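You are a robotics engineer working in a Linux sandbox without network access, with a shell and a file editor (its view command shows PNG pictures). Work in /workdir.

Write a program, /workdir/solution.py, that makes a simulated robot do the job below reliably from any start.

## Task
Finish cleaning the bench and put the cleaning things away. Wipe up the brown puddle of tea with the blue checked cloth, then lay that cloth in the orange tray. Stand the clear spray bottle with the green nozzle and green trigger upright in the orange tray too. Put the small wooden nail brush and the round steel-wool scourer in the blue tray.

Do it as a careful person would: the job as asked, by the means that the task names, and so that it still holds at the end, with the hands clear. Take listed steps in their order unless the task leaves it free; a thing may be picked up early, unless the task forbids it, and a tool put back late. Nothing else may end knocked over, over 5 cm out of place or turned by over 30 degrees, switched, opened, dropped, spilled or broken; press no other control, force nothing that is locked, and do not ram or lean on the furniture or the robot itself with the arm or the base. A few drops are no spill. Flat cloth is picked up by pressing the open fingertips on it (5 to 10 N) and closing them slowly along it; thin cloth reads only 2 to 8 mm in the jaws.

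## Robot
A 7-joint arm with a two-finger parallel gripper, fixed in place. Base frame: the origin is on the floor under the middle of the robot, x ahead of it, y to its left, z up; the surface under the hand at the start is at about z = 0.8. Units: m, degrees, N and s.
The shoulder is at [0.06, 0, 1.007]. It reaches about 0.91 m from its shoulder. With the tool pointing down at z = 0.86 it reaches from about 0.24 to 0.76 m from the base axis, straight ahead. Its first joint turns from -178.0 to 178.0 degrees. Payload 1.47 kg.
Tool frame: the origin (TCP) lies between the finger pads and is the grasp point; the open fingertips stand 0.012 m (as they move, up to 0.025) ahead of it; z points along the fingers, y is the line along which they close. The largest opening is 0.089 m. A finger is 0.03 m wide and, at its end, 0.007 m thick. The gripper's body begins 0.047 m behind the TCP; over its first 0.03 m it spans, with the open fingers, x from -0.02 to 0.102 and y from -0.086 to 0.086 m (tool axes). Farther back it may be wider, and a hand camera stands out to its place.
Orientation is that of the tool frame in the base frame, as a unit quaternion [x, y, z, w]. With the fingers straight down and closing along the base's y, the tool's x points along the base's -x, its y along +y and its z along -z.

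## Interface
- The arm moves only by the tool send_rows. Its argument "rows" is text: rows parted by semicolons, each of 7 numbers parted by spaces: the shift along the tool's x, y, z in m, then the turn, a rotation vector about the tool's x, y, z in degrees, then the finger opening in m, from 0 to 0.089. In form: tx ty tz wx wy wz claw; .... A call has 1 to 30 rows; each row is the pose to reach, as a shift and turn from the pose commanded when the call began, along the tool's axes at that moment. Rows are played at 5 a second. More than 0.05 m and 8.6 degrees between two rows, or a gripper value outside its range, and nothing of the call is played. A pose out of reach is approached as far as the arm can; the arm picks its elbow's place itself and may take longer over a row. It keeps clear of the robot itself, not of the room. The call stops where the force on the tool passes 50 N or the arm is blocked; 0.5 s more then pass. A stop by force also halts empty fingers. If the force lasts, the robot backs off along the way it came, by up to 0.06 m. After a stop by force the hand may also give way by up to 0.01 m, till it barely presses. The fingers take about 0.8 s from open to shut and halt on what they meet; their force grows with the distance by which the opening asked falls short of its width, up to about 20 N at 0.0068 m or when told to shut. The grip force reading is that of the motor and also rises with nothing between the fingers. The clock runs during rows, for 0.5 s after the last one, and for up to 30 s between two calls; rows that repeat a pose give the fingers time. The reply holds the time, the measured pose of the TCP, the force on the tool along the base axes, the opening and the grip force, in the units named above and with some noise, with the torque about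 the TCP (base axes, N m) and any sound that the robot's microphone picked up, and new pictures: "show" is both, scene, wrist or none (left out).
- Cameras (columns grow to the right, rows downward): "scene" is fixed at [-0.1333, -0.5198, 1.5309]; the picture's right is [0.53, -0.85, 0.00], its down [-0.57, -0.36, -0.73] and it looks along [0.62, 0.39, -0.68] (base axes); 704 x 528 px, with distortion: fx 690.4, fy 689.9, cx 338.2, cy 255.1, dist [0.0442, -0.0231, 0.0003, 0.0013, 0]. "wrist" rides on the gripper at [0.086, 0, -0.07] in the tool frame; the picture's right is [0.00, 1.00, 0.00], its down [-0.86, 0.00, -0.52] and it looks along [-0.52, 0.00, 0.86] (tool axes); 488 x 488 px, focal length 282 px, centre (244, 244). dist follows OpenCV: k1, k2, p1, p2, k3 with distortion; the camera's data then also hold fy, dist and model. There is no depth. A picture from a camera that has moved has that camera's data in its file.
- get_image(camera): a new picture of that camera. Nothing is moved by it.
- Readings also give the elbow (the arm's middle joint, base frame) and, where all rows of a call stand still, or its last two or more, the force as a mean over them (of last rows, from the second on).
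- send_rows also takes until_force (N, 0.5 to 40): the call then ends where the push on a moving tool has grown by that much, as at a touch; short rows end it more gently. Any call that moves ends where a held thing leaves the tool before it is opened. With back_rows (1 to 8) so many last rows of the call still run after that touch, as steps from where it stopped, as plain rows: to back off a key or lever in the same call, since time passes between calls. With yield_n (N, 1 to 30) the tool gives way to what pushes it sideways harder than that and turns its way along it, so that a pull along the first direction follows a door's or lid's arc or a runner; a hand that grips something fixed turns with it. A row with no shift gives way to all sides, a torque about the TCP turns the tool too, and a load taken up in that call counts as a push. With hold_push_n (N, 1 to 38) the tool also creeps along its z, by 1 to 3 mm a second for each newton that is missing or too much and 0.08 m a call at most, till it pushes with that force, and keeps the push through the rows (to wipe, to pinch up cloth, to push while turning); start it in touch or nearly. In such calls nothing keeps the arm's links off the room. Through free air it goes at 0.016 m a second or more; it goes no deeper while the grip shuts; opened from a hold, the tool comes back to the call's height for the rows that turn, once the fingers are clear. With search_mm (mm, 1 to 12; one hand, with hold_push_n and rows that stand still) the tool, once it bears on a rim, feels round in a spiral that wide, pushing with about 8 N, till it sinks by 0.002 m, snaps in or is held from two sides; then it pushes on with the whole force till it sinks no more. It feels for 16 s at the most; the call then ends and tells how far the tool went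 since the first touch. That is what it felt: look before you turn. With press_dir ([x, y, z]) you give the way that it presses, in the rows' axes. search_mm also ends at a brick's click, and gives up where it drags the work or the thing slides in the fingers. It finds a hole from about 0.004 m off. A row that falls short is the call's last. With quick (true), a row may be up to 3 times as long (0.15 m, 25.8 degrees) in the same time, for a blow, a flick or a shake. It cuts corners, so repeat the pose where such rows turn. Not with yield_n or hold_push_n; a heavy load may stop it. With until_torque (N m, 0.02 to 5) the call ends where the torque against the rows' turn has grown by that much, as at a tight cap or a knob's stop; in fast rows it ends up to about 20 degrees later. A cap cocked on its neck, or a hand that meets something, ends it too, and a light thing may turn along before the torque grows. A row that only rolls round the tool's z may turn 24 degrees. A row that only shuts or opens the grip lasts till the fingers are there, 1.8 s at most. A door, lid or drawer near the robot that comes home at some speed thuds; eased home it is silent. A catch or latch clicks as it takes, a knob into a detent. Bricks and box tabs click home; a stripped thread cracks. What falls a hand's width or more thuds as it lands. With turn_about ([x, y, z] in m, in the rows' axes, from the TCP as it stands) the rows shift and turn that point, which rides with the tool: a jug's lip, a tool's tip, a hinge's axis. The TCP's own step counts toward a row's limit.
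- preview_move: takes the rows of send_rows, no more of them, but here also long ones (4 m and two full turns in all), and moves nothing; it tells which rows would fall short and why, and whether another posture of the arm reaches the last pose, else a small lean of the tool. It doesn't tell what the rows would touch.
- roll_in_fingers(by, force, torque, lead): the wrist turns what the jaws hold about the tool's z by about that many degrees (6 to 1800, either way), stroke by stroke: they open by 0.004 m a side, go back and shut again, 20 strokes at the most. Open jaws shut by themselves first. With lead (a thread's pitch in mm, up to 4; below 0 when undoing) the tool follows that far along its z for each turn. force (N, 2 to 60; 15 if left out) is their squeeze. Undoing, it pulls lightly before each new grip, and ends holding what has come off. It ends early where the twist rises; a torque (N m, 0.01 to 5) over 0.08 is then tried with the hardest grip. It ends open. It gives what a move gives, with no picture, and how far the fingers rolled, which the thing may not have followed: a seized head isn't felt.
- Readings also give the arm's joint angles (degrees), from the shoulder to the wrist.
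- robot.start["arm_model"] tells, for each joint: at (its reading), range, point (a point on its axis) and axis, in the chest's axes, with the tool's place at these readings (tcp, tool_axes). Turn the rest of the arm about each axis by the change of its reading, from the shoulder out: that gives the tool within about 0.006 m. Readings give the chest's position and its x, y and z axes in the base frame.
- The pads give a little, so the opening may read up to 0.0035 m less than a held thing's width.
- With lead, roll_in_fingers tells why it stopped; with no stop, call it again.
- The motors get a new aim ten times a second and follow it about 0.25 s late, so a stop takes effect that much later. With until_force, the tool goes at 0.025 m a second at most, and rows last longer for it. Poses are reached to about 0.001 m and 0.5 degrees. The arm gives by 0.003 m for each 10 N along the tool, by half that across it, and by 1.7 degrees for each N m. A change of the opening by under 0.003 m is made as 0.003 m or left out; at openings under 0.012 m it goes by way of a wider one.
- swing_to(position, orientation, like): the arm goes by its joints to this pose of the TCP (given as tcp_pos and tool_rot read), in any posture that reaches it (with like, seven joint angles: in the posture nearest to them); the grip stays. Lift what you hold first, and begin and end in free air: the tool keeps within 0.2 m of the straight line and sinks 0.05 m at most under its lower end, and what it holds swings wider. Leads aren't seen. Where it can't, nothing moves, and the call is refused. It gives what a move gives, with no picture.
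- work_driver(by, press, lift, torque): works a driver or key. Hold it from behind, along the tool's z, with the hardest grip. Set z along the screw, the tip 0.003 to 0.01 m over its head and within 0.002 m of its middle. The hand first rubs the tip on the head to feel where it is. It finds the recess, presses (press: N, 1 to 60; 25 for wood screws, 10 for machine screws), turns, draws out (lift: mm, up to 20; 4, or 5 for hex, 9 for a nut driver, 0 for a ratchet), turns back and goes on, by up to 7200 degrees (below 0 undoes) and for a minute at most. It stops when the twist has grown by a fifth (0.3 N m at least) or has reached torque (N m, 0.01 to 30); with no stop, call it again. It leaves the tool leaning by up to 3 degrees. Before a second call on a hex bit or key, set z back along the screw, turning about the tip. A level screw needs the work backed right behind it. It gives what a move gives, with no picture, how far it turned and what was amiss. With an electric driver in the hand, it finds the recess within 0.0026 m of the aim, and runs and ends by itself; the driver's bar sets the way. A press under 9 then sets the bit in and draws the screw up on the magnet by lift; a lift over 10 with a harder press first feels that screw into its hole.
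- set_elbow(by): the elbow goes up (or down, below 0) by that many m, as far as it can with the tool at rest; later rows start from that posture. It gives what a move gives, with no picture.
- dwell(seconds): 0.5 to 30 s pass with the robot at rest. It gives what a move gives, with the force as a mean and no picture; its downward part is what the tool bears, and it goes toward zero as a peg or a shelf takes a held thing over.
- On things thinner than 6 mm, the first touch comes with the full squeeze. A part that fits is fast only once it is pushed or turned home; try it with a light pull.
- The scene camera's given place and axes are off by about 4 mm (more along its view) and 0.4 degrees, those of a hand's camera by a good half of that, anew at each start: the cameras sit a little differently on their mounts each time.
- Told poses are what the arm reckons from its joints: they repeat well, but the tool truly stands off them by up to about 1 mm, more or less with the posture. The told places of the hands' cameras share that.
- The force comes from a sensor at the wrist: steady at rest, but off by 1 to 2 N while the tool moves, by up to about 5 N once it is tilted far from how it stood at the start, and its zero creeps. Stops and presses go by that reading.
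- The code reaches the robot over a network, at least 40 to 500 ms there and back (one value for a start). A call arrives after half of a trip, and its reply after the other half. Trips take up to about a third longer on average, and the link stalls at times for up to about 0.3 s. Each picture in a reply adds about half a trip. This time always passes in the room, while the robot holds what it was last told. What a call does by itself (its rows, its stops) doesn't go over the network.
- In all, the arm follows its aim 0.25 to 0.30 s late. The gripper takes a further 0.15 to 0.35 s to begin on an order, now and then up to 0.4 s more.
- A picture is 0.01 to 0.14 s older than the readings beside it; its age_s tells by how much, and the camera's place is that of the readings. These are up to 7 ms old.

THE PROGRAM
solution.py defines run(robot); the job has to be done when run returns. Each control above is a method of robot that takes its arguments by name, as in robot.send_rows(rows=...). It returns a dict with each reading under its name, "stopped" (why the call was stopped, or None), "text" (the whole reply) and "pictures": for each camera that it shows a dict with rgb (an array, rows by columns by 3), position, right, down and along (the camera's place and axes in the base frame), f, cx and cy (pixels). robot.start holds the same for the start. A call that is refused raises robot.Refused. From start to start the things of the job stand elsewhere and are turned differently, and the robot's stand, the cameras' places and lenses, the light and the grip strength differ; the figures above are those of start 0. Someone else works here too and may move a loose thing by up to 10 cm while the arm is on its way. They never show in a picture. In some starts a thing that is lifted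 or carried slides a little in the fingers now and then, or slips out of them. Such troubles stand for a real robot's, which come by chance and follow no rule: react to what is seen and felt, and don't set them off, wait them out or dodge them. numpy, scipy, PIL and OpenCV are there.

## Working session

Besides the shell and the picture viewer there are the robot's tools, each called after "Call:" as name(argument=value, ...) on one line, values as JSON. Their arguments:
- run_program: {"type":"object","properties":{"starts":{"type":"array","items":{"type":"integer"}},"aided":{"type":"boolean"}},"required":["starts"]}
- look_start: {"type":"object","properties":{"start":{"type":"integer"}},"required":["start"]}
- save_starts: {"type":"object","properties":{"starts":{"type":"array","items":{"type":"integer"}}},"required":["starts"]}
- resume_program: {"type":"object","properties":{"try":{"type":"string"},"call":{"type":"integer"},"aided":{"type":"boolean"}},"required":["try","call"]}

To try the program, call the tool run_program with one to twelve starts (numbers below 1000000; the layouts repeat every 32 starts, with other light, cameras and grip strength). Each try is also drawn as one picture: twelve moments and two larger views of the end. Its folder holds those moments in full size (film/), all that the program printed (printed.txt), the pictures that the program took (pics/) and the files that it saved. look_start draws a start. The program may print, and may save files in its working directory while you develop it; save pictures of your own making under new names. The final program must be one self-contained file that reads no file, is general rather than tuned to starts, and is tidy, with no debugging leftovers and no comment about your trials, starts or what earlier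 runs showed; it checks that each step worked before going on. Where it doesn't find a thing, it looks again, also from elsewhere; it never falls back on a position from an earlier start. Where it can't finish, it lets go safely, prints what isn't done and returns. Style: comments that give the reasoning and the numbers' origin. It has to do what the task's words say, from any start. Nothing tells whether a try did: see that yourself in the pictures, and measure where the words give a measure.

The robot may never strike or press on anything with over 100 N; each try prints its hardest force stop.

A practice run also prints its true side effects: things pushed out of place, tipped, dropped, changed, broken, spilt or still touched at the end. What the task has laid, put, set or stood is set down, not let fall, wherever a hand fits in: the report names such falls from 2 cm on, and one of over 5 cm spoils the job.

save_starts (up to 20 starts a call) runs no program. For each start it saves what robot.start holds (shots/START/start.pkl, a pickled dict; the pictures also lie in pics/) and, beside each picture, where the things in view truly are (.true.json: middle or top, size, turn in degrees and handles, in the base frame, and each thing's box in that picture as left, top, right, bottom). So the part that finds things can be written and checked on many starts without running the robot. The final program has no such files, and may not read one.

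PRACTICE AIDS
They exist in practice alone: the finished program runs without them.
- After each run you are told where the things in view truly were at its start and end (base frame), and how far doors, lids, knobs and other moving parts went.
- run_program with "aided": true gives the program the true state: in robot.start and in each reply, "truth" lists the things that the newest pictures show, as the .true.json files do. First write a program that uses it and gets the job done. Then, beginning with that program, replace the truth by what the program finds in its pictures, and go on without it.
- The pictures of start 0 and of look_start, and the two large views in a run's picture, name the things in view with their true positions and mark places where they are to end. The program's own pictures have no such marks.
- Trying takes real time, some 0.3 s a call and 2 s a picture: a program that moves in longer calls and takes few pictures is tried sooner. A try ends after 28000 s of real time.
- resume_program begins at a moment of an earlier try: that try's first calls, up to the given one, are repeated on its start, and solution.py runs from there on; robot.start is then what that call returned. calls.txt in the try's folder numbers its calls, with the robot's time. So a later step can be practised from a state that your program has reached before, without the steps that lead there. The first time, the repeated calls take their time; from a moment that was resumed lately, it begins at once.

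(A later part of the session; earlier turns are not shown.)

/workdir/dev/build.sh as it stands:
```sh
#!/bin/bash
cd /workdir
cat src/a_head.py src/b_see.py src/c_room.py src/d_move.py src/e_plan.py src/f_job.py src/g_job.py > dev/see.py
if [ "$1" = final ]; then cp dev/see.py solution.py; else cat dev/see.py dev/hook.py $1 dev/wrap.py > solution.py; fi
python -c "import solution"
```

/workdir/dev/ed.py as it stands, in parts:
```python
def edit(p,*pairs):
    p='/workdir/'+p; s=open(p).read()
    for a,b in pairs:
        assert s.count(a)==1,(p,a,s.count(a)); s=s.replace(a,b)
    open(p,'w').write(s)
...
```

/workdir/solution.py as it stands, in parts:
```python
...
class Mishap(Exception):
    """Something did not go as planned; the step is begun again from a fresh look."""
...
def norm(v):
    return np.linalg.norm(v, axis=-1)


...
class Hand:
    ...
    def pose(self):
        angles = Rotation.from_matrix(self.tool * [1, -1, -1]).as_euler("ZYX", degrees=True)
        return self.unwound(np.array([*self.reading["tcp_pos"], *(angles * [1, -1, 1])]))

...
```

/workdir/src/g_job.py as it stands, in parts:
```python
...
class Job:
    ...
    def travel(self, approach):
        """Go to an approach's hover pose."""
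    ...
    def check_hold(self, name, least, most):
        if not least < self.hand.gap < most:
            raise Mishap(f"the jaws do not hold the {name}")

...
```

```bash
cd /workdir; cat src/g_job.py
```

```text
# --------------------------------------------------------------------------------------- the job

ATTEMPTS = 14             # at each step: a slip can cost three, as an upturned brush takes two rolls
RETAKES = 3               # tries at taking up a thing that fell into its tray, before it is left there
ROLLS = 8                 # tries at a quarter turn of a fallen brush, before it is put away as it lies
ROLL = 58.0               # as far as the hand can roll with the brush's edge, not a finger, on the bench
OVER_RIM = TRAY_RIM - TRAY_FLOOR + 0.012      # a load hovers this high over a tray's floor, plus its slide
BOTTLE_GRIP = 0.245       # height of the TCP over the bottle's foot: the pads cover the head, clear of the trigger
CLOTH_OPENING = 0.055     # gathers a fold in the cloth's middle and leaves the rest to hang
CLOTH_HELD = (0.0012, 0.03)       # empty jaws read under 0.001, and the fold 0.006 to 0.008


def poses_at(xy, z, yaw, lean=0.0, roll=0.0):
    """Poses from their parts, each of which is either one for all or one per pose."""
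    return np.column_stack(np.broadcast_arrays(*np.asarray(xy).T, z, yaw, lean, roll))


def poses_from(xy, z, tools):
    angles = Rotation.from_matrix(tools * [1, -1, -1]).as_euler("ZYX", degrees=True) * [1, -1, 1]
    return poses_at(xy, z, *angles.T)


def nearest(balls, spots):
    """For each of many sets of balls, how far each spot is from them, as seen from above."""
    apart = spatial.distance.cdist(balls[..., :2].reshape(-1, 2), spots)
    return apart.reshape(*balls.shape[:2], len(spots)).min(1)


def best_of(approaches, what):
    if not approaches or approaches[0].clearance < -0.006:       # the shapes' own margins allow that much
        raise Mishap(f"there is no room for the hand to {what}")
    return approaches[0]


class Job:
    def __init__(self, robot):
        self.hand, self.room = Hand(robot), Room()
        self.planner = Planner(Arm(robot.start), self.hand, self.room)
        self.scout = Scout(robot.start, self.hand, self.room, self.planner)
        self.things = self.scout.things
        self.wiped = False        # whether the bench has been seen dry
        self.taken = None         # the name of the thing that is on its way, and the approach that took it
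        self.dropped = {}         # things that left the jaws without being set down: tries left to retake each
        self.rolls = 0            # tries at righting the brush so far

    # ---- choosing grasps and places

    def balls(self, *openings):
        """The hand at one or more openings, with whatever it holds."""
        load = [] if self.hand.load is None else [self.hand.load.envelope]
        return np.vstack([hand_balls(max(openings)), finger_balls(min(openings)), *load])

    def plan_pinch(self, cloth):
        """The jaws close across the cloth's narrow way, as near its middle as there is room."""
        def poses_of(samples):
            shift, turn = samples[:, :2] * np.abs(samples[:, :2]) * 0.04, samples[:, 3]
            yaw = cloth.yaw + 90 + 180 * np.round(samples[:, 2]) + turn
            return poses_at(cloth.xy + shift, BENCH + 0.026, yaw), (norm(shift) / 0.015) ** 2 + (turn / 40) ** 2

        balls = self.balls(CLOTH_OPENING, 0.0)
        return best_of(self.planner.approaches(poses_of, [-1, -1, 0, -60], [1, 1, 1, 60], balls, 0.1, 400),
                       "pinch the cloth")

    def plan_bottle_grasp(self, bottle):
        def poses_of(samples):
            yaw = bottle.yaw + 180 * np.round(samples[:, 0])
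            return poses_at(bottle.xy, BENCH + BOTTLE_GRIP, yaw), np.abs(wrap(yaw - azimuth(bottle.xy))) / 180

        return best_of(self.planner.approaches(poses_of, [0], [1], self.balls(KINDS["bottle"].opening), 0.08, 30),
                       "take the bottle")

    def plan_low_grasp(self, name, thing, lean):
        """A grasp from above on the brush or the scourer, leaning about as its place in the tray needs."""
        def poses_of(samples):
            along, turn, tilt, roll = samples.T
            yaw = thing.yaw + 180 * np.round(turn / 180) if name == "brush" else azimuth(thing.xy) + turn
            poses = poses_at(thing.xy + np.outer(along, spin(thing.yaw)[:2, 0]), 0.0, yaw, tilt, roll)
            poses[:, 2] = BENCH + 0.005 - lowest(finger_balls(0.04), poses)
            way = frames(poses)[..., 2]       # the middle of the pads goes to the thing's upper half
            poses[:, :2] -= way[:, :2] * ((BENCH + 0.021 - poses[:, 2]) / way[:, 2])[:, None]
            return poses, ((along / 0.025) ** 2 + ((tilt - lean) / 25) ** 2 + (roll / 9) ** 2
                           + (wrap(yaw - azimuth(thing.xy)) / 150) ** 2)

        reach = 0.022 if name == "brush" else 0.0
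        return best_of(self.planner.approaches(poses_of, [-reach, -180, -30, -22], [reach, 180, 46, 22],
                                               self.balls(KINDS[name].opening, 0.04), 0.08), f"take the {name}")

    def plan_edge_grasp(self, brush):
        """A grasp on no more than the top third of a fallen brush, so that it can be stood on a lower edge."""
        def poses_of(samples):
            along, turn, lean = samples.T
            yaw = brush.yaw + 180 * np.round(turn)
            poses = poses_at(brush.xy + np.outer(along, spin(brush.yaw)[:2, 0]), 0.0, yaw, lean)
            poses[:, :2] -= fingertip(0.035) * frames(poses)[:, :2, 2]
            poses[:, 2] = BENCH + 0.024 - lowest(finger_balls(0.035), poses)
            return poses, (along / 0.015) ** 2 + (lean / 15) ** 2 + (wrap(yaw - azimuth(brush.xy)) / 150) ** 2

        return best_of(self.planner.approaches(poses_of, [-0.015, 0, -20], [0.015, 1, 30],
                                               self.balls(KINDS["brush"].opening, 0.035), 0.07, 400), "take the brush")

    def plan_roll(self, bristles):
        """A bare place in the middle of the bench to stand the held brush on edge.

        `bristles` is the side toward which it is to be rolled, in the tool's axes.
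        """
        load = self.hand.load
        along = np.cross(bristles, load.upward)
        lie = np.column_stack([along, bristles, load.upward])        # the brush's axes in the tool's

        def poses_of(samples):
            direction, distance, turn = samples.T
            direction = self.scout.ahead + direction
            brush = spin(direction + turn) @ Rotation.from_euler("x", -ROLL, degrees=True).as_matrix()
            poses = poses_from(SHOULDER + distance[:, None] * spin(direction)[:, :2, 0], 0.0, brush @ lie.T)
            poses[:, 2] = BENCH + CARRY_HEIGHT - lowest(load.balls, poses)
            return poses, (norm(poses[:, :2] - self.hand.pose[:2]) / 0.3) ** 2

        return best_of(self.planner.approaches(poses_of, [-30, 0.36, -180], [20, 0.56, 180],
                                               self.balls(0.045, self.hand.gap) + [0, 0, 0, 0.02], 0.001),
                       "roll the brush")

    def plan_places(self, name, tray, load, release, spot_cost=None, free_lean=False):
        """Ways to set a load down in a tray, best first.

        `spot_cost` rates where its balls come to lie.  With `free_lean` the load is not yet in the
        jaws, and can still be taken at whatever lean suits its place.
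        """
        tray = self.things[tray]
        hand, fingers = hand_balls(release), finger_balls(0.04 if free_lean else self.hand.gap)

        def poses_of(samples):
            turn, lean, roll = samples[:, 2:].T
            poses = poses_at((0.0, 0.0), 0.0, azimuth(tray.xy) + turn, lean, roll)
            level = poses * [1, 1, 1, 1, 0, 0] if free_lean else poses
            poses[:, 2] = TRAY_FLOOR - np.minimum(lowest(load.balls, level), lowest(fingers, poses) - 0.002)
            spots = tray.place(np.pad(samples[:, :2], ((0, 0), (0, 1))))
            poses[:, :2] = (spots - frames(level) @ load.middle)[:, :2]
            tilt = np.degrees(np.arccos(np.clip((frames(level) @ load.upward)[:, 2], -1, 1)))
            cost = (tilt / (14 if name == "brush" else 22)) ** 2 + (turn / 200) ** 2
            if free_lean:
                cost += (lean / 35) ** 2 + (roll / 16) ** 2
            # Clear things such as the jug do not show in the map, so the hand's low parts stay over the tray.
            parts = carried(hand, poses)
            beyond = (box_distance(tray.local(parts), TRAY_OUTER) + hand[:, 3]) * (parts[..., 2] < BENCH + 0.17)
            cost += (2.5 * ramp(beyond.max(1), 0.0, 0.1)) ** 2
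            return poses, cost + (spot_cost(carried(load.balls, poses), spots) if spot_cost else 0.0)

        play = 1.0 if name in ("brush", "scourer") else 0.0      # the bottle must stay upright, the cloth hangs
        inner = TRAY_INNER - 0.02
        return self.planner.approaches(poses_of, [*-inner, -160, -15 * play, -25 * play],
                                       [*inner, 160, 46 * play, 25 * play],
                                       np.vstack([hand, fingers, load.envelope]), OVER_RIM + load.slide, 3000)

    def rehearse(self, name, spot_cost=None):
        """Ways to set the brush or the scourer in the blue tray, before it has been taken."""
        kind = KINDS[name]
        load = Load.grasped(kind.balls, Thing(np.zeros(2)), 0.0, np.array([0, 0, 0.03, 0, 0, 0]), kind.slide)
        return self.plan_places(name, "blue", load, kind.release, spot_cost, free_lean=True)

    def room_for_scourer(self):
        """A cost for the brush's places: that of the best place each leaves for the scourer and the fingers."""
        later = self.rehearse("scourer")[:200]
        poses, costs = np.array([way.pose for way in later]), np.array([way.cost for way in later])
        fingers = carried(np.array([(0, side * 0.052, 0.005) for side in (-1, 1)]), poses)[..., :2]

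        def spot_cost(balls, _):
            clearance = np.min([nearest(balls, poses[:, :2]) - SCOURER_RADIUS - 0.003,
                                *(nearest(balls, fingers[:, side]) - 0.015 for side in (0, 1))], 0) - 0.009
            return (costs + crowding(clearance) / 2).min(1)

        return lambda balls, spots: spot_cost(balls[:, ::2], spots)

    # ---- moving, taking and setting down

    def travel(self, approach):
        """Go to an approach's hover pose."""
        balls = self.balls(self.hand.gap, self.hand.gap if self.hand.load else self.hand.opening)
        path, clearance = self.planner.route(approach.hover, balls)
        here = self.planner.assess(self.hand.pose[None, None], balls, 1)[0].item()
        if clearance < min(here, approach.clearance, 0.0) - 0.004:
            raise Mishap("there is no clear way for the arm")
        self.hand.move(*path)

    def hover_over(self, name, thing, plan, opening):
        """Plan the way to a thing and go to its hover pose.  Returns the plan and a picture from there."""
        self.room.balls.pop(name, None)       # the thing itself is meant to be touched
        try:
            approach = plan(thing)
        finally:
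            self.scout.note(name, thing)
        self.hand.opening = opening
        self.travel(approach)
        return approach, [self.hand.look()]

    def home_in(self, name, plan, opening, fallen=False):
        """Hover over a thing, correct the aim by a last look, and follow the thing if it has been moved."""
        for _ in range(3):
            thing = self.scout.locate(name)
            if thing.fallen != fallen:
                break
            approach, view = self.hover_over(name, thing, plan, opening)
            if name == "cloth":               # large and soft, so it needs no fine aim
                seen = self.scout.find(name, view, thing.xy, 0.15)
                if seen is not None and norm(seen.xy - thing.xy) < 0.02:
                    return approach
                continue
            seen = self.scout.find(name, view, thing.xy, 0.02) if fallen else KINDS[name].near.confirm(view, thing)
            if seen is None or seen.fallen != fallen or norm(seen.xy - thing.xy) > (0.02 if fallen else 0.01):
                continue
            if fallen:                        # only from this near is it plain which side the bristles are on
                return self.hover_over(name, seen, plan, opening)[0]
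            shift = np.append(seen.xy - thing.xy, 0.0)
            self.scout.note(name, Thing(seen.xy, thing.yaw))
            self.hand.move(shifted(approach.hover, shift))
            return replace(approach, pose=shifted(approach.pose, shift), hover=shifted(approach.hover, shift))
        raise Mishap(f"the {name} does not stay put")

    def check_place(self, name):
        if not self.scout.is_in_place(name):
            raise Mishap(f"the {name}{' tray' * (name in TRAYS)} is no longer where it was")

    def check_hold(self, name, least, most):
        if not least < self.hand.gap < most:
            raise Mishap(f"the jaws do not hold the {name}")

    def take(self, name, plan, fallen=False):
        """Grasp a thing that lies as `plan` expects, upright or fallen, and lift it to carrying height."""
        kind = KINDS[name]
        approach = self.home_in(name, plan, kind.opening, fallen)
        if self.hand.feel(approach.pose, 3.0) and self.hand.pose[2] - approach.pose[2] > 0.006:
            self.hand.move(approach.hover)
            raise Mishap(f"the fingers met something on their way round the {name}")
        self.check_place(name)
        self.hand.grip(0.0, 8)
        self.check_hold(name, 0.015, kind.widest)
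        self.hand.load = Load.grasped(kind.balls, self.things[name], BENCH, self.hand.pose, kind.slide)
        self.taken = name, approach
        del self.room.balls[name]
        way, width = approach.hover - approach.pose, self.hand.gap
        self.hand.move(approach.pose + way * CARRY_HEIGHT / way[2], step=0.01)
        self.check_hold(name, width - 0.002, width + 0.002)       # a slide brings another width between the jaws

    def lower(self, approach):
        """Lower the load until something bears it.  Returns how far above its planned place that was."""
        up = (approach.hover - approach.pose) / (approach.hover - approach.pose)[2]
        if not self.hand.feel(approach.pose + (SLIDE + 0.01) * up, 2.0):
            self.hand.feel(approach.pose - 0.015 * up, 2.0, 0.003)
        return self.hand.pose[2] - approach.pose[2]

    def set_down(self, name, approaches):
        """Set the load on a tray's floor, let go, and back off the way the hand came.

        The plan's height is good to 0.005 m, and a flat cloth on the floor adds 0.007.  A touch that is
        early by no more than a slide in the jaws is the floor too, since rims and neighbours stand higher.
        Only the bottle might be on a fold of cloth, and topple: it must meet a second place just as early.
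        """
        kind, touches = KINDS[name], []
        for _ in range(3):
            approach = best_of(approaches, f"put the {name} down")
            self.travel(approach)
            self.check_place(kind.tray)
            early = self.lower(approach)
            level = name != "bottle" or any(abs(early - other) < 0.005 for other in touches)
            if early < 0.012 or (early < SLIDE + 0.008 and level):
                self.release(name, kind.release, approach.hover)
                return
            touches.append(early)
            self.hand.move(approach.hover, step=0.015)
            approaches = [other for other in approaches if norm(other.pose[:2] - approach.pose[:2]) > 0.015]
        raise Mishap(f"the {name} met something above the tray's floor")

    def release(self, name, opening, away, step=0.012):
        pose, load = self.hand.pose, self.hand.load
        self.things[name] = Thing(carried(load.middle[None], pose)[0, :2])
        if name in KINDS:
            self.room.balls[name] = np.column_stack([carried(load.balls, pose), load.balls[:, 3]])
        self.hand.grip(opening, 6)
        self.hand.load = self.taken = None
        self.dropped.pop(name, None)
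        self.hand.move(away, step=step)

    # ---- the cloth

    def pinch_cloth(self):
        approach = self.home_in("cloth", self.plan_pinch, CLOTH_OPENING)
        if not self.hand.feel(shifted(approach.pose, -0.012 * UP), 5.0):
            raise Mishap("the fingers found nothing to press on")
        self.check_place("cloth")
        self.hand.send([self.hand.pose] * 5, hold_push_n=7)         # the task gives 5 to 10 N
        self.hand.grip(0.0, 18, hold_push_n=7)
        pose = self.hand.pose
        self.hand.load = Load.grasped(BUNDLE_BALLS, Thing(pose[:2], pose[3]), pose[2] - BUNDLE_DROP, pose)
        self.taken = "cloth", approach
        self.hand.move(approach.hover, step=0.012)
        self.check_hold("cloth", *CLOTH_HELD)

    def wipe(self, patch):
        """Press the cloth on a patch of tea and rub in a spiral, out to its edge and back."""
        middle = (patch.min(0) + patch.max(0)) / 2
        size = float(np.clip(norm(patch - middle).max() - 0.015, 0.012, 0.035))      # the bundle spreads by 0.03

        def poses_of(samples):
            yaw = azimuth(middle) + samples[:, 0]
            return poses_at(middle, BENCH + BUNDLE_DROP, yaw), (wrap(yaw - self.hand.pose[3]) / 200) ** 2

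        approach = self.planner.approaches(poses_of, [-160], [160], self.balls(0.0) + [0, 0, 0, size], 0.03, 90)[0]
        size += np.clip(approach.clearance - DOUBT, 0.0, 0.012)      # it also trails behind: go wider if there is room
        self.travel(approach)
        if not self.hand.feel(shifted(approach.pose, -0.06 * UP), 4.0):
            raise Mishap("the cloth did not meet the bench")
        for turns in np.split(np.linspace(0, 4, 85)[1:], 3):         # one turn out, two round, one in; three calls
            reach = size * np.minimum(1.0, np.minimum(turns, 4 - turns))
            poses = np.tile(self.hand.pose, (len(turns), 1))
            poses[:, :2] = middle + reach[:, None] * spin(360 * turns)[:, :2, 0]
            if self.hand.send(poses, hold_push_n=6):
                raise Mishap(self.hand.reading["stopped"])
        self.hand.move(approach.hover, step=0.015)
        self.check_hold("cloth", *CLOTH_HELD)

    def look_past_cloth(self):
        """The tea that is left, as seen with the cloth in the jaws from just in front of the puddle."""
        def poses_of(samples):
            yaw = azimuth(self.scout.spill) + samples[:, 0]
            return (poses_at(self.scout.spill - 0.13 * spin(yaw)[:, :2, 0], BENCH + 0.13, yaw, 22.0),
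                    (wrap(yaw - self.hand.pose[3]) / 120) ** 2)

        self.travel(self.planner.approaches(poses_of, [-160], [160], self.balls(0.0), 0.001, 90)[0])
        return self.scout.tea_left([self.hand.look()])

    def lay_cloth(self, clear_of_cloths):
        """Lay the cloth beside the one that is in the orange tray, leaving room for the bottle."""
        tray = self.things["orange"]
        spots = tray.place(grid((0, 0), 0.075, 0.005).reshape(-1, 3))
        room = np.minimum(clear_of_cloths(spots), -box_distance(tray.local(spots), TRAY_INNER))
        spots, room = spots[room > 0.03, :2], room[room > 0.03]

        def spot_cost(balls, _):
            left = np.minimum(nearest(balls[:, ::2], spots) - 0.03, room).max(1, initial=0.0)
            return (4 * tightness(left - BOTTLE_RADIUS, 0.01)
                    + 0.5 * tightness(clear_of_cloths(balls).min(1) - 0.02, 0.015))

        approach = best_of(self.plan_places("cloth", "orange", self.hand.load, 0.03, spot_cost), "lay the cloth")
        self.travel(approach)
        self.check_place("orange")
        self.hand.feel(shifted(approach.pose, -0.05 * UP), 2.0)      # until the fingers press it on the floor
        self.release("cloth", 0.03, approach.hover)

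    # ---- the steps: each returns True once a fresh look shows it done, and else does the next thing needed

    def is_put_away(self, name, tray):
        """What has fallen into its tray by itself is taken up once more, to be set down properly."""
        thing, tries = self.scout.locate(name), self.dropped.get(name, 0)
        self.dropped[name] = max(tries - 1, 0)
        return self.scout.in_tray(name, tray) and not tries and not (thing.fallen and self.rolls < ROLLS)

    def clean_up(self):
        scout = self.scout
        if scout.spill is None:
            scout.survey()
            if scout.spill is None:
                raise Lost("the puddle is nowhere to be seen")
        tea = [] if self.wiped else scout.tea_left([scout.look_from(overview(scout.spill, a)) for a in (10, -10)])
        if self.is_put_away("cloth", "orange") and not tea:
            self.wiped = True
            return True
        clear_of_cloths = scout.free_floor()
        self.pinch_cloth()
        tea = tea or self.look_past_cloth()       # the cloth may have been lying on some
        for _ in range(4):
            if tea:
                self.wipe(tea[0])
                tea = self.look_past_cloth()
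        self.lay_cloth(clear_of_cloths)
        return False

    def stand_bottle(self):
        if self.is_put_away("bottle", "orange"):
            return True
        clear_of_cloths = self.scout.free_floor()
        self.take("bottle", self.plan_bottle_grasp)
        # The bottle should stand off the lane to the blue tray, which the arm has yet to use.
        lane = Thing(SHOULDER, azimuth(self.things.get("blue", self.things["orange"]).xy))

        def spot_cost(balls, spots):
            sideways = np.abs(lane.local(balls)[..., 1]).min(1)
            return 3 * tightness(clear_of_cloths(spots) - BOTTLE_RADIUS, 0.008) + 0.5 * tightness(sideways - 0.1, 0.05)

        places = self.plan_places("bottle", "orange", self.hand.load, KINDS["bottle"].release, spot_cost)
        self.set_down("bottle", places)
        return False

    def roll_brush(self):
        """Give a fallen brush a quarter turn: from its back onto its side, or from its side onto its bristles.

        The hand stands it on a long edge, past the balance, and draws off level: rising, it would
        take the brush along, wedged between the fingers.
        """
        hand = self.hand
        self.rolls += 1
        self.take("brush", self.plan_edge_grasp, fallen=True)
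        approach = self.plan_roll(spin(self.things["brush"].yaw)[:, 1] @ hand.tool)
        self.travel(approach)
        if not hand.feel(shifted(approach.pose, -0.035 * UP), 2.0, 0.0015):
            raise Mishap("the brush did not meet the bench")
        pose, width = hand.pose, hand.gap
        away = -hand.tool[:, 2] * [1, 1, 0] / norm(hand.tool[:2, 2])
        self.release("brush", width + 0.007, shifted(pose, 0.045 * away), 0.003)
        hand.move(shifted(hand.pose, 0.03 * UP))
        hand.grip(0.06, 3)

    def put_away(self, name):
        if self.is_put_away(name, "blue"):
            return True
        fallen = name in self.things and self.things[name].fallen
        if fallen and self.rolls < ROLLS:
            self.roll_brush()
            return False
        if fallen:
            print("The nail brush could not be righted, and is put away as it lies.")
        self.scout.note_blue_bottle(self.scout.look_into("blue", 8))
        self.room.balls.pop(name, None)       # it will not be in its own way
        spot_cost = self.room_for_scourer() if name == "brush" and not self.scout.in_tray("scourer", "blue") else None
        lean = self.rehearse(name, spot_cost)[0].pose[4]
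        self.take(name, lambda thing: self.plan_low_grasp(name, thing, lean), fallen)
        self.set_down(name, self.plan_places(name, "blue", self.hand.load, KINDS[name].release, spot_cost))
        return False

    # ---- putting it together

    def let_go(self):
        """Put what the jaws still hold back where it came from, or else right here, and free the hand."""
        hand = self.hand
        if self.taken is not None:
            name, origin = self.taken
            if hand.load is not None and hand.gap > CLOTH_HELD[0]:
                hand.load.slide += SLIDE          # what went wrong may have been a first slide
                with contextlib.suppress(Mishap):
                    self.travel(origin)
                with contextlib.suppress(Mishap):
                    hand.feel(np.array([*hand.pose[:2], BENCH, *hand.pose[3:]]), 2.0)
            if hand.load is None:
                self.dropped[name] = RETAKES
            self.scout.note(name, Thing(hand.pose[:2], hand.pose[3]))
        hand.load = self.taken = None
        if hand.pose[2] < HIGH - 0.01:
            with contextlib.suppress(Mishap):
                if hand.opening == 0:
                    hand.grip(min(OPEN, hand.gap + 0.035), 5)
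                hand.move(shifted(hand.pose, -0.06 * hand.tool[:, 2]), step=0.015)

    def attempt(self, what, step):
        """Work at a step until it is seen to be done.  Returns whether it was."""
        searches = 0
        for _ in range(ATTEMPTS):
            try:
                if step():
                    return True
            except Mishap as mishap:
                print(f"While trying to {what}: {mishap}")
                self.let_go()
                searches += isinstance(mishap, Lost)
                if searches == 2:
                    break
        return False

    def do(self):
        steps = {"wipe up the tea and lay the cloth in the orange tray": self.clean_up,
                 "stand the bottle in the orange tray": self.stand_bottle,
                 "put the nail brush in the blue tray": lambda: self.put_away("brush"),
                 "put the scourer in the blue tray": lambda: self.put_away("scourer")}
        for _ in range(2):        # the second round makes sure that no step has undone an earlier one
            undone = [what for what, step in steps.items() if not self.attempt(what, step)]
        with contextlib.suppress(Mishap):
            self.scout.rise()
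        print("Not done: " + "; ".join(undone) if undone else "All done.")


def run(robot):
    Job(robot).do()
```

```bash
cd /workdir; cat dev/ed.py; python - <<'EOF'
import sys
sys.path.insert(0, 'dev')
from ed import edit
edit('src/g_job.py',
 ("""        self.check_hold(name, width - 0.002, width + 0.002)       # a slide brings another width between the jaws
""",
  """        if abs(self.hand.gap - width) > 0.002:        # a slide brings another width between the jaws
            raise Mishap(f"the {name} slid in the jaws")
"""),
 ("""                with contextlib.suppress(Mishap):
                    self.travel(origin)
""",
  """                if norm(hand.pose[:2] - origin.pose[:2]) > 0.01:
                    with contextlib.suppress(Mishap):
                        self.travel(origin)
"""))
EOF
dev/build.sh final; grep -n "slid in the jaws" -B3 -A2 solution.py; grep -n "def let_go" -A24 solution.py; wc solution.py; awk 'length>120' solution.py; grep -niE "debug|trial|start [0-9]|run [0-9]|open\(|pickle|truth|todo|imwrite|np\.save" solution.py; md5sum solution.py; python -m pyflakes solution.py 2>&1 | head
```

```text
def edit(p,*pairs):
    p='/workdir/'+p; s=open(p).read()
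    for a,b in pairs:
        assert s.count(a)==1,(p,a,s.count(a)); s=s.replace(a,b)
    open(p,'w').write(s)
def between(p,a,b,new):
    p='/workdir/'+p; s=open(p).read(); i=s.index(a); j=s.index(b,i) if b else len(s); open(p,'w').write(s[:i]+new+s[j:])
1324-        way, width = approach.hover - approach.pose, self.hand.gap
1325-        self.hand.move(approach.pose + way * CARRY_HEIGHT / way[2], step=0.01)
1326-        if abs(self.hand.gap - width) > 0.002:        # a slide brings another width between the jaws
1327:            raise Mishap(f"the {name} slid in the jaws")
1328-
1329-    def lower(self, approach):
1516:    def let_go(self):
1517-        """Put what the jaws still hold back where it came from, or else right here, and free the hand."""
1518-        hand = self.hand
1519-        if self.taken is not None:
1520-            name, origin = self.taken
1521-            if hand.load is not None and hand.gap > CLOTH_HELD[0]:
1522-                hand.load.slide += SLIDE          # what went wrong may have been a first slide
1523-                if norm(hand.pose[:2] - origin.pose[:2]) > 0.01:
1524-                    with contextlib.suppress(Mishap):
1525-                        self.travel(origin)
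1526-                with contextlib.suppress(Mishap):
1527-                    hand.feel(np.array([*hand.pose[:2], BENCH, *hand.pose[3:]]), 2.0)
1528-            if hand.load is None:
1529-                self.dropped[name] = RETAKES
1530-            self.scout.note(name, Thing(hand.pose[:2], hand.pose[3]))
1531-        hand.load = self.taken = None
1532-        if hand.pose[2] < HIGH - 0.01:
1533-            with contextlib.suppress(Mishap):
1534-                if hand.opening == 0:
1535-                    hand.grip(min(OPEN, hand.gap + 0.035), 5)
1536-                hand.move(shifted(hand.pose, -0.06 * hand.tool[:, 2]), step=0.015)
1537-
1538-    def attempt(self, what, step):
1539-        """Work at a step until it is seen to be done.  Returns whether it was."""
1540-        searches = 0
 1566 10319 84140 solution.py
dfee9d6c8f63ba7032992e8866c467c7  solution.py
python3.13: No module named pyflakes
```

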